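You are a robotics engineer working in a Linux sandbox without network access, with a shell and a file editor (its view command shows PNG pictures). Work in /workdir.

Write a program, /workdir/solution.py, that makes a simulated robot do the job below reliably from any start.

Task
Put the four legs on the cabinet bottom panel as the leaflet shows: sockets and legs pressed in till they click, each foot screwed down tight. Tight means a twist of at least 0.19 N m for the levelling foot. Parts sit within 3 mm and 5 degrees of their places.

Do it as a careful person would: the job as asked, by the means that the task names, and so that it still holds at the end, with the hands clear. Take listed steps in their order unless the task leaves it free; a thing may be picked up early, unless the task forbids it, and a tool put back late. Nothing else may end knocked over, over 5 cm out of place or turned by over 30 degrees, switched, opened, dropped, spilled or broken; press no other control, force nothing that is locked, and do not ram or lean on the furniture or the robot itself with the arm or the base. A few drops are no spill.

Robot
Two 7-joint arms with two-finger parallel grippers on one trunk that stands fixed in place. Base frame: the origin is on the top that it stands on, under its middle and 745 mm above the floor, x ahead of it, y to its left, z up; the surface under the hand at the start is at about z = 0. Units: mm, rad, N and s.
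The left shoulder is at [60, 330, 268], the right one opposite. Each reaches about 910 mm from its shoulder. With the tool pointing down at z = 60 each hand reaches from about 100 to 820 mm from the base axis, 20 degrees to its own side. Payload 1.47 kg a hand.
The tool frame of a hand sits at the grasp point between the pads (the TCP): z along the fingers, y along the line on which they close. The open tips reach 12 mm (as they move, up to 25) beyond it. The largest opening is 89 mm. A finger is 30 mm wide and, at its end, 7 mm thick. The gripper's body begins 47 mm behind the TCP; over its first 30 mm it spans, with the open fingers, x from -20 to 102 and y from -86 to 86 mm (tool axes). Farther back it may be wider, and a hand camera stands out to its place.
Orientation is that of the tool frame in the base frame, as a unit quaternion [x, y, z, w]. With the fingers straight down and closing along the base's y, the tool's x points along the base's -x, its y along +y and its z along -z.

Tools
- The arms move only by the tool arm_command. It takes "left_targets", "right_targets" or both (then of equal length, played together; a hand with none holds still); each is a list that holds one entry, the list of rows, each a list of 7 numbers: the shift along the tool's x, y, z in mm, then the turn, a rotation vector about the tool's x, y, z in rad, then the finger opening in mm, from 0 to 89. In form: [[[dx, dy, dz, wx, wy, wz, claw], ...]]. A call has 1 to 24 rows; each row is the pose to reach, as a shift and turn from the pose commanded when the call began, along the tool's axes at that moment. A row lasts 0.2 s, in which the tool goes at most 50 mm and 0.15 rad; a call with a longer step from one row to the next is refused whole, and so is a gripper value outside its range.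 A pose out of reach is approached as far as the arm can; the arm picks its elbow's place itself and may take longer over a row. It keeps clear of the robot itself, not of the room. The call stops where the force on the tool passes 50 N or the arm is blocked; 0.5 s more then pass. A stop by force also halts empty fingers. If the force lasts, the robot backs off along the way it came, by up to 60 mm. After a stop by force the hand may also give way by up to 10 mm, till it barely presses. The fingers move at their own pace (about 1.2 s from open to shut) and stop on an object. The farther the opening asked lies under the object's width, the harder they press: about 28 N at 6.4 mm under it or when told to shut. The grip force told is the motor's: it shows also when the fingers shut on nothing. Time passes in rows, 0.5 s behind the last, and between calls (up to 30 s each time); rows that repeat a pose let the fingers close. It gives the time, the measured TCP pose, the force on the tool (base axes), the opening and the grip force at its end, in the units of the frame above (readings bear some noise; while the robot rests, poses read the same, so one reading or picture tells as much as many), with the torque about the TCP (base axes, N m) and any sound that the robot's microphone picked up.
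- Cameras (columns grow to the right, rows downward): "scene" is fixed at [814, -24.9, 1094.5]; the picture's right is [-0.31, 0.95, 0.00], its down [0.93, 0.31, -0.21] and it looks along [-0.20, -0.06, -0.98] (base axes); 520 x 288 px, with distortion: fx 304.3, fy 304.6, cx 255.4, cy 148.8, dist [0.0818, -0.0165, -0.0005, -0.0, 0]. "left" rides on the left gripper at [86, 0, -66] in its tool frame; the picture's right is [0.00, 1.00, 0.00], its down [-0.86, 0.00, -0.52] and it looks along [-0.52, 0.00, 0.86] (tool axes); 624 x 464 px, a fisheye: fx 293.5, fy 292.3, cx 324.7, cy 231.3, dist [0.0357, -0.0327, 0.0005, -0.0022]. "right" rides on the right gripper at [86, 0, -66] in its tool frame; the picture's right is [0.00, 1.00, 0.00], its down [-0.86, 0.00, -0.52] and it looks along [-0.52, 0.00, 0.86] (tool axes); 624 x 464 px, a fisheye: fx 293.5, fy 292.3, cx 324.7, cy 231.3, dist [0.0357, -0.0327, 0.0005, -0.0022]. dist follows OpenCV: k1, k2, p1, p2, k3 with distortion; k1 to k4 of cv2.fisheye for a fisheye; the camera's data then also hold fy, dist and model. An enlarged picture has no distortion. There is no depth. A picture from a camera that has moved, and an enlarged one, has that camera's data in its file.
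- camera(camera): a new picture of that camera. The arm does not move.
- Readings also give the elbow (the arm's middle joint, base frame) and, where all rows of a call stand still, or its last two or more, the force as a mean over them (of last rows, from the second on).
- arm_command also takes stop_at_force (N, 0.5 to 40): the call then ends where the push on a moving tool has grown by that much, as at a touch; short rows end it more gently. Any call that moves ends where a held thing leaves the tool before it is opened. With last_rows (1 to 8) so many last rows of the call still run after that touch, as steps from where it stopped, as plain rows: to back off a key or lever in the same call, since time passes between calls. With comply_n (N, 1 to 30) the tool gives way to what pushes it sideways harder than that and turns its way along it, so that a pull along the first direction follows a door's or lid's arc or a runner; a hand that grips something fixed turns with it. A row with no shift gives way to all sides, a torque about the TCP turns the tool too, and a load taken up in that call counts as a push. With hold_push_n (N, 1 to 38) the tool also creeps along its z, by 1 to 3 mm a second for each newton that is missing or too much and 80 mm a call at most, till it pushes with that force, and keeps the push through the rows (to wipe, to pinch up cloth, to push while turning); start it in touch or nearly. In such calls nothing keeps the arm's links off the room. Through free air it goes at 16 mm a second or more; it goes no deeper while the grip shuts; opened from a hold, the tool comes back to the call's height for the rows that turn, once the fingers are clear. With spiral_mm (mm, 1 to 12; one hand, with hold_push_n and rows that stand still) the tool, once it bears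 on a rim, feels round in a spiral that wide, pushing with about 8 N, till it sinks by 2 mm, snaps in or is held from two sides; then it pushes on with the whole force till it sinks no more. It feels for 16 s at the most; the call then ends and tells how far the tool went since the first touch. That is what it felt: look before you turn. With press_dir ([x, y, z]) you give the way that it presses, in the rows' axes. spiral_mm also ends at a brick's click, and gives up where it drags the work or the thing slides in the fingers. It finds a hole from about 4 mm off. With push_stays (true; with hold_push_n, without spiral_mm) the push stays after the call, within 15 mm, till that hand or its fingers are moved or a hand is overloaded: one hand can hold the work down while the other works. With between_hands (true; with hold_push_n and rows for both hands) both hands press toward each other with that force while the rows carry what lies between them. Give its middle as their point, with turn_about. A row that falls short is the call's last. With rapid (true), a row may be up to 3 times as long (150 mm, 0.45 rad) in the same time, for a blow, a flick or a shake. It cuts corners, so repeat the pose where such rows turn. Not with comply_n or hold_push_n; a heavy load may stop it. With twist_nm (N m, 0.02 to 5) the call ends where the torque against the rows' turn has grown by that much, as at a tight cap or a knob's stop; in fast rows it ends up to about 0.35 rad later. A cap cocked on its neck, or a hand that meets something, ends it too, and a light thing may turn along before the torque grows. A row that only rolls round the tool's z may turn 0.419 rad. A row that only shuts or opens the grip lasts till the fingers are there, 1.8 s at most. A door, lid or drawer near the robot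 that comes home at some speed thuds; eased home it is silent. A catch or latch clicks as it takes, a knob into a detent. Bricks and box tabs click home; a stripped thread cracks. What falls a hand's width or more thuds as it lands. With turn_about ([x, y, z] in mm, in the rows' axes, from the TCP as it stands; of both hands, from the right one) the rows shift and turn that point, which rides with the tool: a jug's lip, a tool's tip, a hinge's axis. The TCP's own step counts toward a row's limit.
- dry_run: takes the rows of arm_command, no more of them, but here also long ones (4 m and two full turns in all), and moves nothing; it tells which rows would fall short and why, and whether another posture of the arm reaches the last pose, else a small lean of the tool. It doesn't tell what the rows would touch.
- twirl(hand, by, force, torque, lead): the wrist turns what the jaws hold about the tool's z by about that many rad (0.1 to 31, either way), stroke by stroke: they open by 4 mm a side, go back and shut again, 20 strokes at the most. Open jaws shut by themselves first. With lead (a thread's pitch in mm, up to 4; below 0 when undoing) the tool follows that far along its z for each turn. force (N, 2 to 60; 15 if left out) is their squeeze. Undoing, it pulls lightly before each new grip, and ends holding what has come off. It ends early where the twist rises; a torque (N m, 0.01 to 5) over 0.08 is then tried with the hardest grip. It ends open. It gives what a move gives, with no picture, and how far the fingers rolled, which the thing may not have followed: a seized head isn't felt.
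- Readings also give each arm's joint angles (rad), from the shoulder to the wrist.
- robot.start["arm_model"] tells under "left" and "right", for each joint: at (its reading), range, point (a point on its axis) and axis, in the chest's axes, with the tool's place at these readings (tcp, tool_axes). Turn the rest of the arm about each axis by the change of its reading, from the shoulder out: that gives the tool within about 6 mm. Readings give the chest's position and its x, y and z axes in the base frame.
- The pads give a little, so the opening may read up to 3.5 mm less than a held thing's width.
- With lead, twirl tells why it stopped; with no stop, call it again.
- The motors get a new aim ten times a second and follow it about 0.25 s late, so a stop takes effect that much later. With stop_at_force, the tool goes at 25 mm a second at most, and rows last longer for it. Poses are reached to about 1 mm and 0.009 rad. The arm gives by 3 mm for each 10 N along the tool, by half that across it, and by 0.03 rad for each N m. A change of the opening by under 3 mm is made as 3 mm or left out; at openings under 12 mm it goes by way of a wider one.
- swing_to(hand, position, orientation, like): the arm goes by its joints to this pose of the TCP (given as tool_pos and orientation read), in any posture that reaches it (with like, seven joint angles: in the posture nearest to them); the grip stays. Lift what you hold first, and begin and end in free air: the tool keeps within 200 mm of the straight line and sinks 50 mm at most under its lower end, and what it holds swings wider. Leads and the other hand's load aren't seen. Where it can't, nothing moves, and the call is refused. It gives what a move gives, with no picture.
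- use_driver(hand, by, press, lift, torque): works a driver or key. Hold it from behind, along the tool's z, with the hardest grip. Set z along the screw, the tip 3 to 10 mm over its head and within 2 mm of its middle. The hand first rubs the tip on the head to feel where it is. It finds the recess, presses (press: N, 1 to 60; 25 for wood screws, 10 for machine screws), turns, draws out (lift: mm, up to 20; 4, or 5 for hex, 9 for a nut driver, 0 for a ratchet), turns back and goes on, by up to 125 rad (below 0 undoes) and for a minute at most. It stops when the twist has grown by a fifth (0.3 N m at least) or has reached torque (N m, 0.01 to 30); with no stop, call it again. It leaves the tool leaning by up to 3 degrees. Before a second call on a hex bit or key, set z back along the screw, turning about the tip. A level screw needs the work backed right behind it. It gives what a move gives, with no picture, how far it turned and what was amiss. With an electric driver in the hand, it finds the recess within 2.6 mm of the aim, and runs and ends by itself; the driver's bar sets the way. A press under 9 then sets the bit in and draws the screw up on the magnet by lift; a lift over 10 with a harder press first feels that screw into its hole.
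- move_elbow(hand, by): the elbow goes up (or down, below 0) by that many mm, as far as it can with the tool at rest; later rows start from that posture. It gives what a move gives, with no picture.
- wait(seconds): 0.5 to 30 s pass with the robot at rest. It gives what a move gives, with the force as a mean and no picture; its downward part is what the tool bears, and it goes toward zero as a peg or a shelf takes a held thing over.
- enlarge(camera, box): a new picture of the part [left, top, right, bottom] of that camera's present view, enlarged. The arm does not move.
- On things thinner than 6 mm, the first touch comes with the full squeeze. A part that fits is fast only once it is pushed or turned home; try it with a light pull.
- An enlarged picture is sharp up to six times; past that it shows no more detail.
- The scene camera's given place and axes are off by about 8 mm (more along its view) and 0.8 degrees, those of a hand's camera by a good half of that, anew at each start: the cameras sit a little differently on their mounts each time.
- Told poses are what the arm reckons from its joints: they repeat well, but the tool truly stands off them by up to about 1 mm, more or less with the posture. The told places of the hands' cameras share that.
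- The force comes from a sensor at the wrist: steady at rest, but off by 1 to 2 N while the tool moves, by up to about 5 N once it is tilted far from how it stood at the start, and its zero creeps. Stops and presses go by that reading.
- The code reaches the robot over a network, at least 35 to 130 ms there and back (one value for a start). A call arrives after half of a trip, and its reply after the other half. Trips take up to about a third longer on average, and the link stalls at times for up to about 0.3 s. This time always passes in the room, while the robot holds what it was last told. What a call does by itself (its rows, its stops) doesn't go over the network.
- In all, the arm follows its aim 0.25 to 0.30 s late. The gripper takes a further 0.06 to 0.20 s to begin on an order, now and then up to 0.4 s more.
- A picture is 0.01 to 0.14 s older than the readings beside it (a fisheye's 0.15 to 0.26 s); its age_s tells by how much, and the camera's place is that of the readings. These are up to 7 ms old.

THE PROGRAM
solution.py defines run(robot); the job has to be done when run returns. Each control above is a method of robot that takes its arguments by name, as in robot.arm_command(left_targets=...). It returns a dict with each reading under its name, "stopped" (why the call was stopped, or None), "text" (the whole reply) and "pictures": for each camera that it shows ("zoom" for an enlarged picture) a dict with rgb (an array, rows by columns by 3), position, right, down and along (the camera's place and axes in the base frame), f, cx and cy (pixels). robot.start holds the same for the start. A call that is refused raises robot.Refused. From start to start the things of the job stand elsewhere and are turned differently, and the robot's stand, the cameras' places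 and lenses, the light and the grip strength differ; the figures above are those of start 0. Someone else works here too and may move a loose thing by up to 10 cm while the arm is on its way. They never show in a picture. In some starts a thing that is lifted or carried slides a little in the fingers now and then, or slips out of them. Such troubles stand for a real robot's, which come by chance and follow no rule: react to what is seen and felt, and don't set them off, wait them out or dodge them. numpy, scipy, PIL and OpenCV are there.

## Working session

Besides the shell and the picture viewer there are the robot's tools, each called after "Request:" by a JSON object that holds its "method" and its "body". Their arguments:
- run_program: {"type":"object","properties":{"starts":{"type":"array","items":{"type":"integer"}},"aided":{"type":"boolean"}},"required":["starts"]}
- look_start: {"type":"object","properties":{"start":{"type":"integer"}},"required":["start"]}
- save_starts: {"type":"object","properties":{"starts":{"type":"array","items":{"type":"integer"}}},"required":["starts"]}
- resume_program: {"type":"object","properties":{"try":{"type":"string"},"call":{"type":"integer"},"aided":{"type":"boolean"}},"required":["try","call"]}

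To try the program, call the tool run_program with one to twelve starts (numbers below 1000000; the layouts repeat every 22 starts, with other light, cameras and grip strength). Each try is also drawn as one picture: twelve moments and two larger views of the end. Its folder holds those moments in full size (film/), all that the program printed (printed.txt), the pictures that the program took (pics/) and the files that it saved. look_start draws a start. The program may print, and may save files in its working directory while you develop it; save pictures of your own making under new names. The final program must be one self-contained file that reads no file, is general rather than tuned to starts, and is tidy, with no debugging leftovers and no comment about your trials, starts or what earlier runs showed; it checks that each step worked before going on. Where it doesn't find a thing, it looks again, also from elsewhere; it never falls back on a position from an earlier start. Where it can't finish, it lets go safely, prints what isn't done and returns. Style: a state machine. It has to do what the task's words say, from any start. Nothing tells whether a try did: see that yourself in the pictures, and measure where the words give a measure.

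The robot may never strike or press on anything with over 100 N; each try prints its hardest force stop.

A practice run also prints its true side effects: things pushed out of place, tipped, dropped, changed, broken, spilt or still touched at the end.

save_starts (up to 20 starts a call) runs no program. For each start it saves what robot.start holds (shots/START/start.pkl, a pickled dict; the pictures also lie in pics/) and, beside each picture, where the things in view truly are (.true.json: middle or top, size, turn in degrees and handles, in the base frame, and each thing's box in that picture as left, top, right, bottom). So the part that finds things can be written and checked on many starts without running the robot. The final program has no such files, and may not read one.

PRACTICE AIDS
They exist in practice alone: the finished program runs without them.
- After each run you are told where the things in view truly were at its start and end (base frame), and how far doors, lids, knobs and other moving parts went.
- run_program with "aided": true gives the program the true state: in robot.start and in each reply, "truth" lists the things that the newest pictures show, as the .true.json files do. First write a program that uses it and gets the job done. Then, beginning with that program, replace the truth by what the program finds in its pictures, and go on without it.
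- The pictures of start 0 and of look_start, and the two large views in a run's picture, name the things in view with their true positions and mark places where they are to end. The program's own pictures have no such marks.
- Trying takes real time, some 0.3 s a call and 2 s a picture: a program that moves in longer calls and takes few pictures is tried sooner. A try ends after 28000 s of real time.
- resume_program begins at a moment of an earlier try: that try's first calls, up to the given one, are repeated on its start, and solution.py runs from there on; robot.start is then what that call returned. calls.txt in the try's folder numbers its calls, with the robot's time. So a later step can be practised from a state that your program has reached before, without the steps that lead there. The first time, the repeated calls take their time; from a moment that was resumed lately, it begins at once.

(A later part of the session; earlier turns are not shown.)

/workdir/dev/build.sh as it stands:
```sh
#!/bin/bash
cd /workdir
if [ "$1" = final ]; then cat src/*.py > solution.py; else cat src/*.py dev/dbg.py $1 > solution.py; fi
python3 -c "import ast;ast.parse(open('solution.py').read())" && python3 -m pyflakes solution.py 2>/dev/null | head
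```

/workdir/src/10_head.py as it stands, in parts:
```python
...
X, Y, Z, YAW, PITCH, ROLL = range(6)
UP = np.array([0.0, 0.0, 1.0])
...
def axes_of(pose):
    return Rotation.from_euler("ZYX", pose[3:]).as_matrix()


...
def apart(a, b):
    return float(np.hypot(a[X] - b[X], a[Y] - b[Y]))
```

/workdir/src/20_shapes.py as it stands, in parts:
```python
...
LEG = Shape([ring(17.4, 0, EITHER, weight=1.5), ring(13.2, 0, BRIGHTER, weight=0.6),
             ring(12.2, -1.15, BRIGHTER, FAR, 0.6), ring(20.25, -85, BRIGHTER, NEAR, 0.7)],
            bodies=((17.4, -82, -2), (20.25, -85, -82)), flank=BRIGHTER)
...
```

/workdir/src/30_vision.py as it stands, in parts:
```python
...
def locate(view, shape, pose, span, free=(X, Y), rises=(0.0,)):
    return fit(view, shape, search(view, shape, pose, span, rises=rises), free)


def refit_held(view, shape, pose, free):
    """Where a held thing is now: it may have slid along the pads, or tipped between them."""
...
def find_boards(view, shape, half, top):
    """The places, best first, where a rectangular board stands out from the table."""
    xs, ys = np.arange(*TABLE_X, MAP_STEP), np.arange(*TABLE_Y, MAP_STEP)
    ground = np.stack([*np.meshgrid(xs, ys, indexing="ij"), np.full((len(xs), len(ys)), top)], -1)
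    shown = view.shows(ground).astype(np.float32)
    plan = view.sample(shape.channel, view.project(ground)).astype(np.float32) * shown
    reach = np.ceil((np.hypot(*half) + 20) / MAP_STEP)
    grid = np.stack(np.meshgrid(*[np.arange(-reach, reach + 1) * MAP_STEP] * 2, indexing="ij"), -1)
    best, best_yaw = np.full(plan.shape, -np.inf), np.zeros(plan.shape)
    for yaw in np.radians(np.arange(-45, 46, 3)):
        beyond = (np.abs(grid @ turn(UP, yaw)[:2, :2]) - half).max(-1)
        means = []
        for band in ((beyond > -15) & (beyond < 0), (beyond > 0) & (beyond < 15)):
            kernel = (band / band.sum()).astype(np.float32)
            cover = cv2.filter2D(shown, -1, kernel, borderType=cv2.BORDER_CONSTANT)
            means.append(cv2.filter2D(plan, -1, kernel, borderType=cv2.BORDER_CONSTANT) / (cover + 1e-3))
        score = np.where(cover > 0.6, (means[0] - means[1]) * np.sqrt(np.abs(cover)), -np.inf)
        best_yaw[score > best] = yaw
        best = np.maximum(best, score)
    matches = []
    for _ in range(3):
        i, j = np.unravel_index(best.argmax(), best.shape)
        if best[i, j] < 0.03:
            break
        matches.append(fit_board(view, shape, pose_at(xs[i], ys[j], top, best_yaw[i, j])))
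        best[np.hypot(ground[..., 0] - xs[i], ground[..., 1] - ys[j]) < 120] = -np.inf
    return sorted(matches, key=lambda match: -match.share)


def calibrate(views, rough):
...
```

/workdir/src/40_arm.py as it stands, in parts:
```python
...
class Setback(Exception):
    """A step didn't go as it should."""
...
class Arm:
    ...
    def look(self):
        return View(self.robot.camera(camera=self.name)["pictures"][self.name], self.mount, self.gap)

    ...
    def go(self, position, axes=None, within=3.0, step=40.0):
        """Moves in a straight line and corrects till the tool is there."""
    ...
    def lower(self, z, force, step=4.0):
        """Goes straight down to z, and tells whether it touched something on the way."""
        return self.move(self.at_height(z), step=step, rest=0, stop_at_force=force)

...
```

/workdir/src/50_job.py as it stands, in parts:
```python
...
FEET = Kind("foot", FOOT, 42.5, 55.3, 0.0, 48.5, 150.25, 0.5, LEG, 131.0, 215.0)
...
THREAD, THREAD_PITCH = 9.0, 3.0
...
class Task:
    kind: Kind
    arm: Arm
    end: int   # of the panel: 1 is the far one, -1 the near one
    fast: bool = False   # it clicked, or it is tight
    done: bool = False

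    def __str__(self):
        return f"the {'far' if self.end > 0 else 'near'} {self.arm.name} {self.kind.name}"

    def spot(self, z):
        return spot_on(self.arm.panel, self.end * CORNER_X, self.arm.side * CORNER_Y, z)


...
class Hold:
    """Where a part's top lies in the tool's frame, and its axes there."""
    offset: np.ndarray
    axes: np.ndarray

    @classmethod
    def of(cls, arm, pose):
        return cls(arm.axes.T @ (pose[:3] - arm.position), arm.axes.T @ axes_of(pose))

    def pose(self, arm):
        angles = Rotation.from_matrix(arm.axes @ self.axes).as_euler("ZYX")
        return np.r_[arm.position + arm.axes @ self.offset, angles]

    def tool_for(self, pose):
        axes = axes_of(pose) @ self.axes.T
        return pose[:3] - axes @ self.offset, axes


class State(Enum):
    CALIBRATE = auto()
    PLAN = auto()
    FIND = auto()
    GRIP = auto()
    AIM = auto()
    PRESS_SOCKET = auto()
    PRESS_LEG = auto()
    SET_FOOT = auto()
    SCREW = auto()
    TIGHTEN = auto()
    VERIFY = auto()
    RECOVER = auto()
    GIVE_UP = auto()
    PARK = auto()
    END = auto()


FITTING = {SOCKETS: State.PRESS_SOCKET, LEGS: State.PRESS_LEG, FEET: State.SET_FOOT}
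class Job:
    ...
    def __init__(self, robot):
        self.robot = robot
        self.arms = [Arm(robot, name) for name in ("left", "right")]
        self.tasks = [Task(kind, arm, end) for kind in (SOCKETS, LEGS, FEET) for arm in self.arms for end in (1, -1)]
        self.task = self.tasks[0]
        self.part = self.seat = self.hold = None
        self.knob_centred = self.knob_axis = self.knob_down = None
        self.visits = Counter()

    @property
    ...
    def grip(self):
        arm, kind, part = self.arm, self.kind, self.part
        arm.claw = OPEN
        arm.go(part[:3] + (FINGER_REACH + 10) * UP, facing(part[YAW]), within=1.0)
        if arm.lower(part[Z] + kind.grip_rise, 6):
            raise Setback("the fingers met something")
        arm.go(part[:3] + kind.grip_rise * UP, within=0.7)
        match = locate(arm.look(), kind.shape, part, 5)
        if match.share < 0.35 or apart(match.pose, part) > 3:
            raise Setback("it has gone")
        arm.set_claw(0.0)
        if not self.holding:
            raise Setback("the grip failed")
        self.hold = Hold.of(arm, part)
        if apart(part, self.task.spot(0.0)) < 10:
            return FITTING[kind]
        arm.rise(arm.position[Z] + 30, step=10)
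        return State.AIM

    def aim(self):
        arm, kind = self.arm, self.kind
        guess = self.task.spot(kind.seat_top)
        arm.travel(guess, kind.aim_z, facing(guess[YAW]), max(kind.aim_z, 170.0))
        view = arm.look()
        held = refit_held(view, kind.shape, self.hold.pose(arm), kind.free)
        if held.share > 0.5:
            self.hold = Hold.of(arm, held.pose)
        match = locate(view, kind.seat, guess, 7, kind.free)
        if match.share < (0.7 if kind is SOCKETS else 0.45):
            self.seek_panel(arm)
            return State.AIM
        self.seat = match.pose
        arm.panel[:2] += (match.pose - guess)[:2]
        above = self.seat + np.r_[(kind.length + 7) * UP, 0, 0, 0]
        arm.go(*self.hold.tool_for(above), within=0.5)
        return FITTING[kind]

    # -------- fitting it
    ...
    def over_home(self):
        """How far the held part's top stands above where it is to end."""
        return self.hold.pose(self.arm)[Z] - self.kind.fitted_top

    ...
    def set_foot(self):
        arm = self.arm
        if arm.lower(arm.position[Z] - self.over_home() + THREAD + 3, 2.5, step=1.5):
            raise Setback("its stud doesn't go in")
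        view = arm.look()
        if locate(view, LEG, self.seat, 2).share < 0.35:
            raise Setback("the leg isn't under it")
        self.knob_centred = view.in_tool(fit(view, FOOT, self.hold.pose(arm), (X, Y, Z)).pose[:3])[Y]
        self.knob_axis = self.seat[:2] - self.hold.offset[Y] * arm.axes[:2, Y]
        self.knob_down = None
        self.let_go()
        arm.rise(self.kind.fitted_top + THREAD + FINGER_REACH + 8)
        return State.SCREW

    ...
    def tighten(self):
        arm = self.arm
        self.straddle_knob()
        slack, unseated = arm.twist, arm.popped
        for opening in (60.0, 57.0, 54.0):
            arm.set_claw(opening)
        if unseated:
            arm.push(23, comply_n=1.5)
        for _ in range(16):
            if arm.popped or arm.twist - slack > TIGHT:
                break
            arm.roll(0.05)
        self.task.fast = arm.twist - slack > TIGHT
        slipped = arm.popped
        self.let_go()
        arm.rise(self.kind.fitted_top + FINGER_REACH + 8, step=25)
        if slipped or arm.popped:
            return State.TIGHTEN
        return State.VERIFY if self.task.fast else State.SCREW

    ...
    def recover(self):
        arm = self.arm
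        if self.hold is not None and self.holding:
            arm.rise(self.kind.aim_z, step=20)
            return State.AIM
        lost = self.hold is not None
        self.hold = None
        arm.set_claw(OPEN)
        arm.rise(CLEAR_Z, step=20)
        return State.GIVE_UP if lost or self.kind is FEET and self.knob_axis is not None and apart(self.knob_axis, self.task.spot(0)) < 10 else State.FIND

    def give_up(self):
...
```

```bash
cd /workdir; python3 - <<'E'
import re
p='src/50_job.py'; s=open(p).read()
def rep(a,b):
    global s
    assert s.count(a)==1,(s.count(a),a)
    s=s.replace(a,b)
rep('''    fast: bool = False   # it clicked, or it is tight
''','''    placed: bool = False   # it was let go in its seat
    fast: bool = False     # it clicked, or it is tight
''')
rep('''    """Where a part's top lies in the tool's frame, and its axes there."""
    offset: np.ndarray
    axes: np.ndarray

    @classmethod
    def of(cls, arm, pose):
        return cls(arm.axes.T @ (pose[:3] - arm.position), arm.axes.T @ axes_of(pose))

    def pose(self, arm):
        angles = Rotation.from_matrix(arm.axes @ self.axes).as_euler("ZYX")
        return np.r_[arm.position + arm.axes @ self.offset, angles]
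''','''    """Where a part's top lies in the tool's frame, its axes there, and how far off the camera sees it."""
    offset: np.ndarray
    axes: np.ndarray
    bias: np.ndarray

    @classmethod
    def of(cls, arm, pose, seen):
        return cls(arm.axes.T @ (pose[:3] - arm.position), arm.axes.T @ axes_of(pose),
                   arm.axes.T @ (seen[:3] - pose[:3]))

    def pose(self, arm):
        angles = Rotation.from_matrix(arm.axes @ self.axes).as_euler("ZYX")
        return np.r_[arm.position + arm.axes @ self.offset, angles]

    def follow(self, arm, view, kind):
        """Takes the hold anew from a picture, and tells whether the part has slid in the fingers."""
        before = self.pose(arm) + np.r_[arm.axes @ self.bias, 0, 0, 0]
        match = refit_held(view, kind.shape, before, kind.free)
        if match.share < 0.5:
            return False
        self.offset = arm.axes.T @ (match.pose[:3] - arm.position) - self.bias
        self.axes = arm.axes.T @ axes_of(match.pose)
        return apart(match.pose, before) > 0.7 or np.abs(match.pose - before)[YAW:].max() > 0.02
''')
rep('''    AIM = auto()
''','''    AIM = auto()
    ALIGN = auto()
''')
rep('''        match = locate(arm.look(), kind.shape, part, 5)
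        if match.share < 0.35 or apart(match.pose, part) > 3:''','''        match = locate(arm.look(), kind.shape, part, 5, (*kind.free, Z))
        if match.share < 0.45 or apart(match.pose, part) > 4:''')
rep('''        self.hold = Hold.of(arm, part)
        if apart(part, self.task.spot(0.0)) < 10:
''','''        self.hold = Hold.of(arm, part, match.pose)
        if self.task.placed:
''')
rep('''        held = refit_held(view, kind.shape, self.hold.pose(arm), kind.free)
        if held.share > 0.5:
            self.hold = Hold.of(arm, held.pose)
''','''        self.hold.follow(arm, view, kind)
''')
rep('''        above = self.seat + np.r_[(kind.length + 7) * UP, 0, 0, 0]
        arm.go(*self.hold.tool_for(above), within=0.5)
        return FITTING[kind]
''','''        return State.ALIGN

    def align(self):
        arm, kind = self.arm, self.kind
        arm.go(*self.hold.tool_for(self.seat + np.r_[(kind.length + 7) * UP, 0, 0, 0]), within=0.5)
        return State.ALIGN if self.hold.follow(arm, arm.look(), kind) else FITTING[kind]
''')
rep('''        self.hold = None

    def enter''','''        self.hold = None
        self.task.placed = True

    def enter''')
rep('''        if arm.lower(arm.position[Z] - self.over_home() + THREAD + 3, 2.5, step=1.5):
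            raise Setback("its stud doesn't go in")
        view = arm.look()
        if locate(view, LEG, self.seat, 2).share < 0.35:
            raise Setback("the leg isn't under it")
''','''        for _ in range(3):
            if not arm.lower(arm.position[Z] - self.over_home() + THREAD - 4, 2.5, step=1.5):
                raise Setback("nothing takes it")
            if self.over_home() < THREAD + 3:
                break
        else:
            raise Setback("its stud doesn't go in")
        view = arm.look()
''')
rep("(60.0, 57.0, 54.0):","(60.0, 57.0, 54.0, 0.0):")
rep('''        return State.GIVE_UP if lost or self.kind is FEET and self.knob_axis is not None and apart(self.knob_axis, self.task.spot(0)) < 10 else State.FIND
''','''        return State.GIVE_UP if lost else State.VERIFY if self.task.placed else State.FIND
''')
open(p,'w').write(s)
E
dev/build.sh
```

```text
(no output)
```

Request:
{"method": "run_program", "body": {"starts": [38,39,40,41,42,43,44,45], "aided": true}}

```text
start 38: the program ran to its end; ended at 712 s after 515 calls; force stops 0; side effects: none; picture: runs/041_start38/film.png
truly, at the start (base frame, mm): leg socket middle [591.0, -474.0, 31.0], turned 90.0 degrees; cabinet leg middle [401.0, -476.0, 59.0], turned 90.0 degrees; levelling foot middle [496.0, -475.0, 27.0], turned 90.0 degrees; leg socket middle [590.0, -382.0, 31.0], turned 90.0 degrees; cabinet leg middle [400.0, -384.0, 59.0], turned 90.0 degrees; levelling foot middle [495.0, -383.0, 27.0], turned 90.0 degrees; leg socket middle [571.0, 238.0, 31.0], turned 89.0 degrees; cabinet leg middle [381.0, 240.0, 59.0], turned 89.0 degrees; levelling foot middle [476.0, 239.0, 27.0], turned 89.0 degrees; leg socket middle [572.0, 330.0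, 31.0], turned 89.0 degrees; cabinet leg middle [382.0, 332.0, 59.0], turned 89.0 degrees; levelling foot middle [477.0, 331.0, 27.0], turned 89.0 degrees; cabinet base leaflet middle [187.0, -38.0, 133.0], turned 94.0 degrees; cabinet bottom panel middle [485.0, -75.0, 9.0], turned 90.0 degrees; leg holder middle [477.0, 285.0, 11.0], turned 89.0 degrees; leg holder middle [495.0, -429.0, 11.0], turned 90.0 degrees
truly, at the end (base frame, mm): leg socket middle [405.0, -244.0, 27.0], turned 90.0 degrees; cabinet leg middle [405.0, -244.0, 79.0], turned 71.0 degrees; levelling foot middle [405.0, -244.0, 129.0], turned 77.0 degrees; leg socket middle [565.0, -245.0, 27.0], turned 90.0 degrees; cabinet leg middle [565.0, -245.0, 79.0], turned 90.0 degrees; levelling foot middle [565.0, -245.0, 129.0], turned 97.0 degrees; leg socket middle [565.0, 95.0, 27.0], turned 90.0 degrees; cabinet leg middle [565.0, 95.0, 79.0], turned 90.0 degrees; levelling foot middle [565.0, 95.0, 129.0], turned 94.0 degrees; leg socket middle [405.0, 95.0, 27.0], turned 90.0 degrees; cabinet leg middle [405.0, 95.0, 79.0], turned 90.0 degrees; levelling foot middle [405.0, 95.0, 129.0], turned 96.0 degrees; leg holder middle [495.0, -429.0, 11.0], turned 90.0 degrees; leg holder middle [477.0, 285.0, 11.0], turned 89.0 degrees
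truly, parts that move: vice handle turns from 0 (shut) to 4900 (open) degrees: 0 at the start, 0 to 0 on the way, 0 at the end
heard pop set_foot the far left foot # 250
heard pop tighten the near right foot # 488
calls 515 looks 89

start 39: the program ran to its end; ended at 998 s after 715 calls; force stops 0; side effects: none; picture: runs/041_start39/film.png
truly, at the start (base frame, mm): leg socket middle [580.0, -471.0, 31.0], turned 90.0 degrees; cabinet leg middle [390.0, -471.0, 59.0], turned 90.0 degrees; levelling foot middle [485.0, -471.0, 27.0], turned 90.0 degrees; leg socket middle [580.0, -379.0, 31.0], turned 90.0 degrees; cabinet leg middle [390.0, -379.0, 59.0], turned 90.0 degrees; levelling foot middle [485.0, -379.0, 27.0], turned 90.0 degrees; leg socket middle [548.0, 241.0, 31.0], turned 89.0 degrees; cabinet leg middle [358.0, 246.0, 59.0], turned 89.0 degrees; levelling foot middle [453.0, 243.0, 27.0], turned 89.0 degrees; leg socket middle [550.0, 333.0, 31.0], turned 89.0 degrees; cabinet leg middle [361.0, 338.0, 59.0], turned 89.0 degrees; levelling foot middle [456.0, 335.0, 27.0], turned 89.0 degrees; cabinet base leaflet middle [226.0, -202.0, 133.0], turned 92.0 degrees; cabinet bottom panel middle [485.0, -75.0, 9.0], turned 90.0 degrees; leg holder middle [454.0, 289.0, 11.0], turned 89.0 degrees; leg holder middle [485.0, -425.0, 11.0], turned 90.0 degrees
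truly, at the end (base frame, mm): leg socket middle [404.0, -244.0, 27.0], turned 90.0 degrees; cabinet leg middle [404.0, -245.0, 79.0], turned 90.0 degrees; levelling foot middle [485.0, -471.0, 27.0], turned 90.0 degrees; leg socket middle [564.0, -244.0, 27.0], turned 90.0 degrees; cabinet leg middle [564.0, -244.0, 79.0], turned -53.0 degrees; levelling foot middle [565.0, -244.0, 131.0], turned -101.0 degrees; leg socket middle [564.0, 95.0, 27.0], turned 90.0 degrees; cabinet leg middle [564.0, 96.0, 79.0], turned 90.0 degrees; levelling foot middle [564.0, 96.0, 129.0], turned 95.0 degrees; leg socket middle [404.0, 95.0, 27.0], turned 90.0 degrees; cabinet leg middle [403.0, 95.0, 79.0], turned 90.0 degrees; levelling foot middle [403.0, 95.0, 129.0], turned 97.0 degrees; leg holder middle [485.0, -425.0, 11.0], turned 90.0 degrees; leg holder middle [454.0, 289.0, 11.0], turned 89.0 degrees; cabinet base leaflet middle [226.0, -202.0, 133.0], turned 92.0 degrees
  in set_foot # 274
At the far left foot: its stud doesn't go in
heard pop set_foot the far left foot # 282
heard pop set_foot the near left foot # 346
heard pop set_foot the far right foot # 417
  in screw # 485
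At the far right foot: it doesn't go down
  in screw # 557
At the far right foot: it doesn't go down
Not done: the far right foot, the near right foot
calls 715 looks 112

start 40: the program ran to its end; ended at 741 s after 548 calls; force stops 0; side effects: none; picture: runs/041_start40/film.png
truly, at the start (base frame, mm): leg socket middle [580.0, -371.0, 31.0], turned 90.0 degrees; cabinet leg middle [390.0, -371.0, 59.0], turned 90.0 degrees; levelling foot middle [485.0, -371.0, 27.0], turned 90.0 degrees; leg socket middle [580.0, -279.0, 31.0], turned 90.0 degrees; cabinet leg middle [390.0, -279.0, 59.0], turned 90.0 degrees; levelling foot middle [485.0, -279.0, 27.0], turned 90.0 degrees; leg socket middle [568.0, 338.0, 31.0], turned 92.0 degrees; cabinet leg middle [378.0, 332.0, 59.0], turned 92.0 degrees; levelling foot middle [473.0, 335.0, 27.0], turned 92.0 degrees; leg socket middle [565.0, 430.0, 31.0], turned 92.0 degrees; cabinet leg middle [375.0, 424.0, 59.0], turned 92.0 degrees; levelling foot middle [470.0, 427.0, 27.0], turned 92.0 degrees; leg holder middle [485.0, -325.0, 11.0], turned 90.0 degrees; cabinet base leaflet middle [183.0, -32.0, 133.0], turned 89.0 degrees; cabinet bottom panel middle [485.0, 25.0, 9.0], turned 90.0 degrees; leg holder middle [471.0, 381.0, 11.0], turned 92.0 degrees
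truly, at the end (base frame, mm): leg socket middle [404.0, -145.0, 27.0], turned 90.0 degrees; cabinet leg middle [404.0, -145.0, 79.0], turned 75.0 degrees; levelling foot middle [404.0, -145.0, 129.0], turned 83.0 degrees; leg socket middle [564.0, -145.0, 27.0], turned 90.0 degrees; cabinet leg middle [564.0, -145.0, 79.0], turned 90.0 degrees; levelling foot middle [564.0, -145.0, 129.0], turned 98.0 degrees; leg socket middle [565.0, 195.0, 27.0], turned 90.0 degrees; cabinet leg middle [565.0, 195.0, 79.0], turned 90.0 degrees; levelling foot middle [565.0, 195.0, 129.0], turned 97.0 degrees; leg socket middle [405.0, 195.0, 27.0], turned 90.0 degrees; cabinet leg middle [404.0, 195.0, 79.0], turned 72.0 degrees; levelling foot middle [404.0, 195.0, 129.0], turned 86.0 degrees; leg holder middle [485.0, -325.0, 11.0], turned 90.0 degrees; leg holder middle [471.0, 381.0, 11.0], turned 92.0 degrees
heard pop set_foot the far left foot # 254
heard pop set_foot the near left foot # 323
heard pop screw the near left foot # 351
heard pop set_foot the far right foot # 396
calls 548 looks 91

start 41: the program ran to its end; ended at 775 s after 585 calls; force stops 0; side effects: none; picture: runs/041_start41/film.png
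truly, at the start (base frame, mm): leg socket middle [578.0, -537.0, 31.0], turned 88.0 degrees; cabinet leg middle [388.0, -530.0, 59.0], turned 88.0 degrees; levelling foot middle [483.0, -534.0, 27.0], turned 88.0 degrees; leg socket middle [581.0, -445.0, 31.0], turned 88.0 degrees; cabinet leg middle [392.0, -438.0, 59.0], turned 88.0 degrees; levelling foot middle [486.0, -442.0, 27.0], turned 88.0 degrees; leg socket middle [560.0, 189.0, 31.0], turned 91.0 degrees; cabinet leg middle [370.0, 185.0, 59.0], turned 91.0 degrees; levelling foot middle [465.0, 187.0, 27.0], turned 91.0 degrees; leg socket middle [558.0, 281.0, 31.0], turned 91.0 degrees; cabinet leg middle [368.0, 277.0, 59.0], turned 91.0 degrees; levelling foot middle [463.0, 279.0, 27.0], turned 91.0 degrees; cabinet base leaflet middle [191.0, -52.0, 133.0], turned 87.0 degrees; leg holder middle [464.0, 233.0, 11.0], turned 91.0 degrees; cabinet bottom panel middle [485.0, -125.0, 9.0], turned 90.0 degrees; leg holder middle [485.0, -488.0, 11.0], turned 88.0 degrees
truly, at the end (base frame, mm): leg socket middle [405.0, -295.0, 27.0], turned 90.0 degrees; cabinet leg middle [405.0, -295.0, 79.0], turned 90.0 degrees; levelling foot middle [483.0, -534.0, 27.0], turned 88.0 degrees; leg socket middle [565.0, -295.0, 27.0], turned 90.0 degrees; cabinet leg middle [566.0, -295.0, 79.0], turned 43.0 degrees; levelling foot middle [566.0, -295.0, 129.0], turned 57.0 degrees; leg socket middle [565.0, 45.0, 27.0], turned 90.0 degrees; cabinet leg middle [565.0, 44.0, 79.0], turned 90.0 degrees; levelling foot middle [565.0, 44.0, 129.0], turned 96.0 degrees; leg socket middle [405.0, 44.0, 27.0], turned 90.0 degrees; cabinet leg middle [405.0, 45.0, 79.0], turned 90.0 degrees; levelling foot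 middle [405.0, 45.0, 129.0], turned 98.0 degrees; leg holder middle [485.0, -488.0, 11.0], turned 88.0 degrees; leg holder middle [464.0, 233.0, 11.0], turned 91.0 degrees
truly, parts that move: vice handle turns from 0 (shut) to 4900 (open) degrees: 0 at the start, 0 to 0 on the way, 0 at the end
heard pop set_foot the far left foot # 256
  in set_foot # 391
At the far right foot: its stud doesn't go in
heard pop set_foot the far right foot # 396
heard pop screw the far right foot # 417
heard pop screw the far right foot # 425
  in tighten # 444
At the far right foot: stopped in row 2 (right hand): the held thing left the tool; the commanded pose is now the measured one
heard pop screw the far right foot # 453
Not done: the far right foot, the near right foot
calls 585 looks 115

start 42: the program ran to its end; ended at 802 s after 569 calls; force stops 0; side effects: none; picture: runs/041_start42/film.png
truly, at the start (base frame, mm): leg socket middle [579.0, -375.0, 31.0], turned 91.0 degrees; cabinet leg middle [389.0, -378.0, 59.0], turned 91.0 degrees; levelling foot middle [484.0, -376.0, 27.0], turned 91.0 degrees; leg socket middle [578.0, -283.0, 31.0], turned 91.0 degrees; cabinet leg middle [388.0, -286.0, 59.0], turned 91.0 degrees; levelling foot middle [483.0, -284.0, 27.0], turned 91.0 degrees; leg socket middle [574.0, 334.0, 31.0], turned 85.0 degrees; cabinet leg middle [385.0, 350.0, 59.0], turned 85.0 degrees; levelling foot middle [480.0, 342.0, 27.0], turned 85.0 degrees; leg socket middle [582.0, 426.0, 31.0], turned 85.0 degrees; cabinet leg middle [393.0, 442.0, 59.0], turned 85.0 degrees; levelling foot middle [487.0, 434.0, 27.0], turned 85.0 degrees; cabinet base leaflet middle [192.0, -27.0, 133.0], turned 92.0 degrees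; cabinet bottom panel middle [485.0, 25.0, 9.0], turned 90.0 degrees; leg holder middle [483.0, 388.0, 11.0], turned 85.0 degrees; leg holder middle [483.0, -330.0, 11.0], turned 91.0 degrees
truly, at the end (base frame, mm): leg socket middle [404.0, -145.0, 27.0], turned 90.0 degrees; cabinet leg middle [404.0, -145.0, 79.0], turned 97.0 degrees; levelling foot middle [404.0, -145.0, 129.0], turned 89.0 degrees; leg socket middle [564.0, -145.0, 27.0], turned 90.0 degrees; cabinet leg middle [564.0, -145.0, 79.0], turned 89.0 degrees; levelling foot middle [564.0, -145.0, 129.0], turned 94.0 degrees; leg socket middle [564.0, 195.0, 27.0], turned 90.0 degrees; cabinet leg middle [564.0, 195.0, 79.0], turned 90.0 degrees; levelling foot middle [564.0, 195.0, 129.0], turned 98.0 degrees; leg socket middle [404.0, 194.0, 27.0], turned 90.0 degrees; cabinet leg middle [404.0, 194.0, 79.0], turned 90.0 degrees; levelling foot middle [404.0, 194.0, 129.0], turned 97.0 degrees; leg holder middle [483.0, -330.0, 11.0], turned 91.0 degrees; leg holder middle [483.0, 388.0, 11.0], turned 85.0 degrees
held moved the far left leg # 161 [ 1.58  0.55 -3.35] [0. 0. 0.] 0.72
heard pop set_foot the far left foot # 257
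heard pop set_foot the near left foot # 328
heard pop tighten the far right foot # 462
calls 569 looks 96

start 43: the program ran to its end; ended at 771 s after 549 calls; force stops 0; side effects: none; picture: runs/041_start43/film.png
truly, at the start (base frame, mm): leg socket middle [580.0, -471.0, 31.0], turned 90.0 degrees; cabinet leg middle [390.0, -471.0, 59.0], turned 90.0 degrees; levelling foot middle [485.0, -471.0, 27.0], turned 90.0 degrees; leg socket middle [580.0, -379.0, 31.0], turned 90.0 degrees; cabinet leg middle [390.0, -379.0, 59.0], turned 90.0 degrees; levelling foot middle [485.0, -379.0, 27.0], turned 90.0 degrees; leg socket middle [580.0, 229.0, 31.0], turned 90.0 degrees; cabinet leg middle [390.0, 229.0, 59.0], turned 90.0 degrees; levelling foot middle [485.0, 229.0, 27.0], turned 90.0 degrees; leg socket middle [580.0, 321.0, 31.0], turned 90.0 degrees; cabinet leg middle [390.0, 321.0, 59.0], turned 90.0 degrees; levelling foot middle [485.0, 321.0, 27.0], turned 90.0 degrees; leg holder middle [485.0, 275.0, 11.0], turned 90.0 degrees; cabinet bottom panel middle [485.0, -75.0, 9.0], turned 90.0 degrees; cabinet base leaflet middle [180.0, -43.0, 133.0], turned 85.0 degrees; leg holder middle [485.0, -425.0, 11.0], turned 90.0 degrees
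truly, at the end (base frame, mm): leg socket middle [404.0, -245.0, 27.0], turned 90.0 degrees; cabinet leg middle [404.0, -245.0, 79.0], turned 90.0 degrees; levelling foot middle [404.0, -245.0, 129.0], turned 95.0 degrees; leg socket middle [564.0, -245.0, 27.0], turned 90.0 degrees; cabinet leg middle [563.0, -245.0, 79.0], turned 90.0 degrees; levelling foot middle [563.0, -245.0, 129.0], turned 93.0 degrees; leg socket middle [564.0, 95.0, 27.0], turned 90.0 degrees; cabinet leg middle [564.0, 95.0, 79.0], turned 90.0 degrees; levelling foot middle [564.0, 95.0, 129.0], turned 97.0 degrees; leg socket middle [404.0, 95.0, 27.0], turned 90.0 degrees; cabinet leg middle [404.0, 95.0, 79.0], turned 90.0 degrees; levelling foot middle [404.0, 95.0, 129.0], turned 97.0 degrees; leg holder middle [485.0, 275.0, 11.0], turned 90.0 degrees; leg holder middle [485.0, -425.0, 11.0], turned 90.0 degrees
truly, parts that move: vice handle turns from 0 (shut) to 4900 (open) degrees: 0 at the start, 0 to 0 on the way, 0 at the end
heard pop set_foot the far left foot # 267
heard pop set_foot the far right foot # 414
heard pop set_foot the near right foot # 493
calls 549 looks 101

start 44: the program ran to its end; ended at 748 s after 550 calls; force stops 0; side effects: none; picture: runs/041_start44/film.png
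truly, at the start (base frame, mm): leg socket middle [590.0, -476.0, 31.0], turned 93.0 degrees; cabinet leg middle [400.0, -486.0, 59.0], turned 93.0 degrees; levelling foot middle [495.0, -481.0, 27.0], turned 93.0 degrees; leg socket middle [585.0, -384.0, 31.0], turned 93.0 degrees; cabinet leg middle [395.0, -394.0, 59.0], turned 93.0 degrees; levelling foot middle [490.0, -389.0, 27.0], turned 93.0 degrees; leg socket middle [580.0, 229.0, 31.0], turned 90.0 degrees; cabinet leg middle [390.0, 229.0, 59.0], turned 90.0 degrees; levelling foot middle [485.0, 229.0, 27.0], turned 90.0 degrees; leg socket middle [580.0, 321.0, 31.0], turned 90.0 degrees; cabinet leg middle [390.0, 321.0, 59.0], turned 90.0 degrees; levelling foot middle [485.0, 321.0, 27.0], turned 90.0 degrees; leg holder middle [492.0, -435.0, 11.0], turned 93.0 degrees; cabinet bottom panel middle [485.0, -75.0, 9.0], turned 90.0 degrees; leg holder middle [485.0, 275.0, 11.0], turned 90.0 degrees; cabinet base leaflet middle [182.0, -45.0, 133.0], turned 93.0 degrees
truly, at the end (base frame, mm): leg socket middle [404.0, -245.0, 27.0], turned 90.0 degrees; cabinet leg middle [404.0, -245.0, 79.0], turned 95.0 degrees; levelling foot middle [404.0, -245.0, 129.0], turned 91.0 degrees; leg socket middle [564.0, -246.0, 27.0], turned 90.0 degrees; cabinet leg middle [563.0, -245.0, 79.0], turned 86.0 degrees; levelling foot middle [563.0, -245.0, 129.0], turned 95.0 degrees; leg socket middle [564.0, 94.0, 27.0], turned 90.0 degrees; cabinet leg middle [564.0, 95.0, 79.0], turned 90.0 degrees; levelling foot middle [564.0, 95.0, 129.0], turned 96.0 degrees; leg socket middle [404.0, 94.0, 27.0], turned 90.0 degrees; cabinet leg middle [404.0, 95.0, 79.0], turned 90.0 degrees; levelling foot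 middle [404.0, 95.0, 129.0], turned 90.0 degrees; leg holder middle [492.0, -435.0, 11.0], turned 93.0 degrees; leg holder middle [485.0, 275.0, 11.0], turned 90.0 degrees
truly, parts that move: vice handle turns from 0 (shut) to 4900 (open) degrees: 0 at the start, 0 to 0 on the way, 0 at the end
heard pop set_foot the far left foot # 256
heard pop set_foot the far left foot # 258
heard pop set_foot the far right foot # 407
heard pop screw the far right foot # 414
heard pop tighten the far right foot # 455
heard pop set_foot the near right foot # 496
calls 550 looks 91

start 45: the program ran to its end; ended at 1160 s after 822 calls; force stops 0; side effects: none; picture: runs/041_start45/film.png
truly, at the start (base frame, mm): leg socket middle [590.0, -578.0, 31.0], turned 93.0 degrees; cabinet leg middle [400.0, -588.0, 59.0], turned 93.0 degrees; levelling foot middle [495.0, -583.0, 27.0], turned 93.0 degrees; leg socket middle [585.0, -486.0, 31.0], turned 93.0 degrees; cabinet leg middle [395.0, -496.0, 59.0], turned 93.0 degrees; levelling foot middle [490.0, -491.0, 27.0], turned 93.0 degrees; leg socket middle [579.0, 144.0, 31.0], turned 93.0 degrees; cabinet leg middle [389.0, 133.0, 59.0], turned 93.0 degrees; levelling foot middle [484.0, 138.0, 27.0], turned 93.0 degrees; leg socket middle [573.0, 236.0, 31.0], turned 93.0 degrees; cabinet leg middle [384.0, 225.0, 59.0], turned 93.0 degrees; levelling foot middle [479.0, 230.0, 27.0], turned 93.0 degrees; leg holder middle [481.0, 184.0, 11.0], turned 93.0 degrees; leg holder middle [492.0, -537.0, 11.0], turned 93.0 degrees; cabinet bottom panel middle [485.0, -175.0, 9.0], turned 90.0 degrees; cabinet base leaflet middle [190.0, -64.0, 133.0], turned 92.0 degrees
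truly, at the end (base frame, mm): leg socket middle [406.0, -346.0, 27.0], turned 90.0 degrees; cabinet leg middle [406.0, -346.0, 79.0], turned -169.0 degrees; levelling foot middle [406.0, -346.0, 131.0], turned 74.0 degrees; leg socket middle [566.0, -346.0, 27.0], turned 90.0 degrees; cabinet leg middle [566.0, -346.0, 79.0], turned 89.0 degrees; levelling foot middle [566.0, -346.0, 129.0], turned 96.0 degrees; leg socket middle [565.0, -6.0, 27.0], turned 90.0 degrees; cabinet leg middle [565.0, -6.0, 79.0], turned 90.0 degrees; levelling foot middle [565.0, -6.0, 129.0], turned 97.0 degrees; leg socket middle [405.0, -6.0, 27.0], turned 90.0 degrees; cabinet leg middle [405.0, -6.0, 79.0], turned 90.0 degrees; levelling foot middle [405.0, -6.0, 129.0], turned 99.0 degrees; leg holder middle [492.0, -537.0, 11.0], turned 93.0 degrees; leg holder middle [481.0, 184.0, 11.0], turned 93.0 degrees; cabinet base leaflet middle [192.0, -65.0, 133.0], turned 92.0 degrees
  in press_leg # 224
At the far right leg: nothing takes it
heard pop recover the far right leg # 225
heard pop set_foot the far left foot # 278
heard pop set_foot the near left foot # 361
heard pop set_foot the far right foot # 438
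heard pop tighten the far right foot # 476
heard pop set_foot the near right foot # 520
  in screw # 582
At the near right foot: it doesn't go down
  in screw # 591
At the near right foot: stopped in row 1 (right hand): the held thing left the tool; the commanded pose is now the measured one
  in screw # 603
At the near right foot: the right hand doesn't reach [ 404. -347.  180.]
  in screw # 614
At the near right foot: stopped in row 1 (right hand): the held thing left the tool; the commanded pose is now the measured one
  in screw # 624
At the near right foot: stopped in row 1 (right hand): the held thing left the tool; the commanded pose is now the measured one
  in screw # 636
At the near right foot: the right hand doesn't reach [ 404. -347.  180.]
  in screw # 648
At the near right foot: the right hand doesn't reach [ 404. -347.  180.]
  in tighten # 812
At the near right foot: stopped in row 1 (right hand): the held thing left the tool; the commanded pose is now the measured one
Not done: the near right foot
calls 822 looks 134
```

```bash
cd /workdir; cat > dev/short.sh <<'E'
#!/bin/bash
sed -E "s/ e\[[^]]*\]//; s/ +/ /g; s/0\. /0 /g; s/stopped in row/STOP/; s/ \((left|right) hand\): the force on the tool changed.*(HEARD.*)/ \2/; s/ \((left|right) hand\): the force on the tool changed.*//; s/'stop_at_force'/saf/; s/'hold_push_n'/push/; s/\('leg socket'[^)]*\), //; s/cabinet //; s/levelling //" | cut -c1-${1:-200}
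E
chmod +x dev/short.sh; for r in 38 40 43; do echo == $r; grep -A4 "^SET_FOOT" runs/041_start$r/log.txt | grep "#" | dev/short.sh; done
```

```text
== 38
 #250 325.0 l n17 [ 0 -0.05 25.29 0 0 0 0 ] {saf: 2.5} -> [565.3, 95.1, 159.1] tilt[ 0 -2] F[0.5, 0.1, -0.1] T[-0.01, 0.05, 0.01] g55.6 j7 0.50 STOP 16 HEARD pop
 #251 look 60 left [('leg', [565.0, 95.0, 79.0], 90.0, 0), ('foot', [565.0, 95.0, 138.0], 90.0, 0)]
 #252 326.8 l n2 [ 0 0 0 0 0 0 75.3] -> [565.2, 95.1, 159.0] tilt[ 2 -2] F[0.2, 0.0, -0.2] T[-0.01, 0.02, 0.02] g75.2 j7 0.50 HEARD snap
 #253 327.6 l n1 [ 0.06 0.06 -32.25 0 0 0 75.3 ] -> [564.9, 95.4, 191.0] tilt[ 2 -2] F[-0.2, 0.1, -0.2] T[-0.03, -0.04, 0.01] g75.2 j7 0.49 
 #316 426.1 l n17 [ 0.05 -0.1 24.85 0 0 0 0 ] {saf: 2.5} -> [406.0, 95.3, 159.6] tilt[ 0 -4] F[0.3, -0.6, 0.2] T[0.03, 0.03, 0.01] g55.6 j7 0.56 STOP 16
 #317 look 67 left [('leg', [405.0, 95.0, 79.0], 90.0, 0), ('foot', [405.0, 95.0, 138.0], 90.0, 0)]
 #318 427.6 l n2 [ 0 0 0 0 0 0 75.3] -> [406.0, 95.3, 159.6] tilt[ 0 -4] F[0.3, -0.3, 0.0] T[0.04, 0.04, 0.01] g75.2 j7 0.56 
 #319 428.4 l n1 [ -0 0.13 -31.65 0 0 0 75.3 ] -> [405.7, 95.5, 191.7] tilt[ 2 -6] F[0.1, -0.1, 0.3] T[0.0, 0.02, 0.01] g75.2 j7 0.55 
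 #387 530.3 r n17 [-0 -0.05 25.3 0 0 0 0 ] {saf: 2.5} -> [564.1, -243.3, 160.1] tilt[ 0 -2] F[0.6, -0.3, -0.2] T[-0.02, 0.09, -0.01] g55.6 j7 0.14 STOP 16
 #388 look 75 right [('leg', [565.0, -245.0, 79.0], 90.0, 0), ('foot', [565.0, -245.0, 138.0], 90.0, 0)]
 #389 531.8 r n2 [ 0 0 0 0 0 0 75.3] -> [564.1, -243.3, 160.1] tilt[ 0 -2] F[0.4, 0.1, -0.4] T[-0.02, 0.06, 0.01] g75.2 j7 0.14 
 #390 532.6 r n1 [ 0 0.06 -31.15 0 0 0 75.3 ] -> [564.5, -242.9, 190.9] tilt[ 0 -2] F[0.1, 0.2, -0.6] T[-0.02, 0.02, 0.0] g75.2 j7 0.15 
 #450 622.4 r n18 [-0.21 -0.1 25.98 0 0 0 0 ] {saf: 2.5} -> [404.2, -244.0, 158.9] tilt[ 6 -4] F[0.3, 0.2, -0.3] T[-0.03, 0.1, 0.01] g55.6 j7 0.22 STOP 17
 #451 look 83 right [('leg', [405.0, -245.0, 79.0], 90.0, 0), ('foot', [405.0, -245.0, 138.0], 90.0, 0)]
 #452 623.9 r n2 [ 0 0 0 0 0 0 75.3] -> [404.2, -244.0, 158.8] tilt[ 6 -4] F[0.4, 0.0, -0.7] T[0.0, 0.06, 0.0] g75.2 j7 0.22 
 #453 624.7 r n1 [ 0.19 0.13 -32.45 0 0 0 75.3 ] -> [403.7, -243.8, 190.9] tilt[ 6 -2] F[0.0, 0.3, -0.8] T[-0.02, 0.02, 0.0] g75.2 j7 0.22 
== 40
 #254 324.5 l n17 [-0 -0.05 25.14 0 0 0 0 ] {saf: 2.5} -> [565.5, 194.6, 159.7] tilt[ 0 -2] F[0.3, 0.0, -0.8] T[-0.04, 0.05, -0.01] g55.7 j7 0.28 STOP 16 HEARD pop
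 #255 look 60 left [('leg', [565.0, 195.0, 79.0], 90.0, 0), ('foot', [565.0, 195.0, 138.0], 90.0, 0)]
 #256 326.0 l n2 [ 0 0 0 0 0 0 75.3] -> [565.9, 194.9, 160.1] tilt[ 0 -4] F[0.2, 0.2, 0.0] T[-0.02, 0.03, -0.01] g75.1 j7 0.28 HEARD snap
 #257 326.9 l n1 [ 0 0.12 -31.15 0 0 0 75.3 ] -> [565.9, 194.9, 191.9] tilt[ 0 -4] F[0.2, 0.2, -0.1] T[-0.04, 0.03, -0.01] g75.1 j7 0.28 
 #323 428.2 l n17 [-0 -0.05 25.01 0 0 0 0 ] {saf: 2.5} -> [405.0, 195.2, 159.3] tilt[0 0] F[0.4, 0.2, -0.4] T[-0.04, 0.07, -0.02] g55.7 j7 0.30 STOP 16 HEARD pop
 #324 look 67 left [('leg', [405.0, 195.0, 79.0], 90.0, 0), ('foot', [405.0, 195.0, 138.0], 96.0, 0)]
 #325 429.7 l n2 [ 0 0 0 0 0 0 75.3] -> [405.0, 195.1, 159.2] tilt[0 0] F[0.4, 0.3, -0.1] T[-0.05, 0.05, -0.02] g74.8 j7 0.30 HEARD snap
 #326 430.4 l n1 [ 0 0 -32.05 0 0 0 75.3 ] -> [404.9, 195.3, 191.4] tilt[ 2 -2] F[0.4, 0.0, 0.0] T[0.02, 0.05, -0.03] g74.8 j7 0.29 
 #395 530.5 r n17 [-0 0.05 25.3 0 0 0 0 ] {saf: 2.5} -> [564.7, -144.9, 170.9] tilt[0 2] F[-0.2, -0.5, -0.7] T[0.03, 0.04, -0.01] g55.7 j7 0.35 STOP 9
 #396 532.9 r n11 [-0 0.03 15.6 0 0 0 0 ] {saf: 2.5} -> [564.1, -145.5, 159.6] tilt[0 2] F[0.5, -0.5, -1.0] T[0.08, 0.09, -0.01] g55.7 j7 0.35 STOP 9 HEARD pop
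 #397 look 75 right [('leg', [564.0, -145.0, 79.0], 90.0, 0), ('foot', [564.0, -145.0, 138.0], 90.0, 0)]
 #398 534.4 r n2 [ 0 0 0 0 0 0 75.3] -> [564.9, -144.9, 159.5] tilt[0 2] F[0.5, -0.1, -0.3] T[0.01, 0.08, -0.01] g75.1 j7 0.35 HEARD snap
 #457 625.9 r n17 [-0.05 0 24.57 0 0 0 0 ] {saf: 2.5} -> [404.9, -145.0, 160.2] tilt[ 2 -4] F[0.6, -0.1, 0.3] T[-0.05, 0.09, -0.01] g55.7 j7 0.46 STOP 17
 #458 look 83 right [('leg', [404.0, -145.0, 79.0], 90.0, 0), ('foot', [404.0, -145.0, 138.0], 90.0, 0)]
 #459 627.4 r n2 [ 0 0 0 0 0 0 75.3] -> [404.9, -145.0, 160.2] tilt[ 2 -4] F[0.0, 0.0, -0.3] T[0.0, 0.02, 0.0] g75.1 j7 0.46 
 #460 628.2 r n1 [ 0.06 0.12 -31.05 0 0 0 75.3 ] -> [404.1, -144.9, 190.8] tilt[ 4 -4] F[0.2, -0.2, -0.3] T[0.02, 0.04, -0.01] g75.1 j7 0.45 
== 43
 #267 352.3 l n17 [ 0 -0.1 25.08 0 0 0 0 ] {saf: 2.5} -> [564.3, 94.8, 159.5] tilt[ 0 -4] F[0.2, -0.5, 0.3] T[0.08, 0.04, 0.02] g55.8 j7 0.49 STOP 16 HEARD pop
 #268 look 62 left [('leg', [564.0, 95.0, 79.0], 90.0, 0), ('foot', [564.0, 95.0, 138.0], 90.0, 0)]
 #269 354.1 l n2 [ 0 0 0 0 0 0 75.3] -> [564.2, 94.8, 159.4] tilt[ 0 -4] F[0.3, -0.4, 0.0] T[0.06, 0.05, 0.01] g75.1 j7 0.49 HEARD snap
 #270 354.9 l n1 [ -0 0.13 -31.85 0 0 0 75.3 ] -> [563.9, 95.8, 191.3] tilt[ 0 -4] F[0.2, 0.0, 0.4] T[0.01, 0.02, 0.0] g75.1 j7 0.48 
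 #339 458.7 l n17 [ 0 0 24.49 0 0 0 0 ] {saf: 2.5} -> [403.9, 95.0, 159.4] tilt[ 0 -2] F[-0.3, 0.1, 0.5] T[-0.07, -0.04, 0.01] g55.8 j7 0.57 STOP 16
 #340 look 73 left [('leg', [404.0, 95.0, 79.0], 90.0, 0), ('foot', [404.0, 95.0, 138.0], 90.0, 0)]
 #341 460.3 l n2 [ 0 0 0 0 0 0 75.3] -> [403.9, 95.0, 159.4] tilt[ 0 -2] F[-0.1, 0.2, 0.1] T[-0.03, -0.01, 0.01] g75.1 j7 0.57 
 #342 461.1 l n1 [ -0 0.06 -31.85 0 0 0 75.3 ] -> [403.9, 95.4, 191.2] tilt[ 2 -2] F[-0.1, -0.1, -0.2] T[0.02, 0.0, 0.02] g75.1 j7 0.56 
 #414 568.6 r n17 [ 0.1 -0.05 25.06 0 0 0 0 ] {saf: 2.5} -> [564.1, -244.5, 160.5] tilt[-4 -2] F[0.1, -0.2, -0.7] T[0.06, 0.02, 0.0] g55.8 j7 0.17 STOP 17 HEARD pop
 #415 look 85 right [('leg', [564.0, -245.0, 79.0], 90.0, 0), ('foot', [564.0, -245.0, 138.0], 90.0, 0)]
 #416 571.2 r n2 [ 0 0 0 0 0 0 75.3] -> [564.5, -243.9, 160.4] tilt[-4 -2] F[0.3, -0.2, 0.1] T[0.03, 0.05, -0.01] g75.1 j7 0.17 HEARD snap
 #417 572.0 r n1 [ -0.12 0.06 -30.85 0 0 0 75.3 ] -> [564.6, -244.3, 191.1] tilt[-4 -2] F[0.1, -0.6, 0.0] T[0.1, 0.04, 0.0] g75.1 j7 0.17 
 #493 683.5 r n17 [ 0.05 -0.1 25.32 0 0 0 0 ] {saf: 2.5} -> [403.8, -244.8, 159.6] tilt[-4 -4] F[0.4, -0.3, -0.6] T[0.04, 0.06, 0.0] g55.8 j7 0.21 STOP 16 HEARD pop
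 #494 look 97 right [('leg', [404.0, -245.0, 79.0], 90.0, 0), ('foot', [404.0, -245.0, 138.0], 90.0, 0)]
 #495 685.1 r n2 [ 0 0 0 0 0 0 75.3] -> [403.8, -244.8, 159.6] tilt[-4 -4] F[0.2, -0.4, 0.2] T[0.06, 0.03, 0.0] g75.1 j7 0.21 HEARD snap
 #496 686.0 r n1 [ -0.13 0.13 -31.65 0 0 0 75.3 ] -> [403.1, -244.8, 191.9] tilt[-2 -2] F[0.0, -0.4, 0.6] T[0.06, 0.0, 0.0] g75.1 j7 0.21 
```

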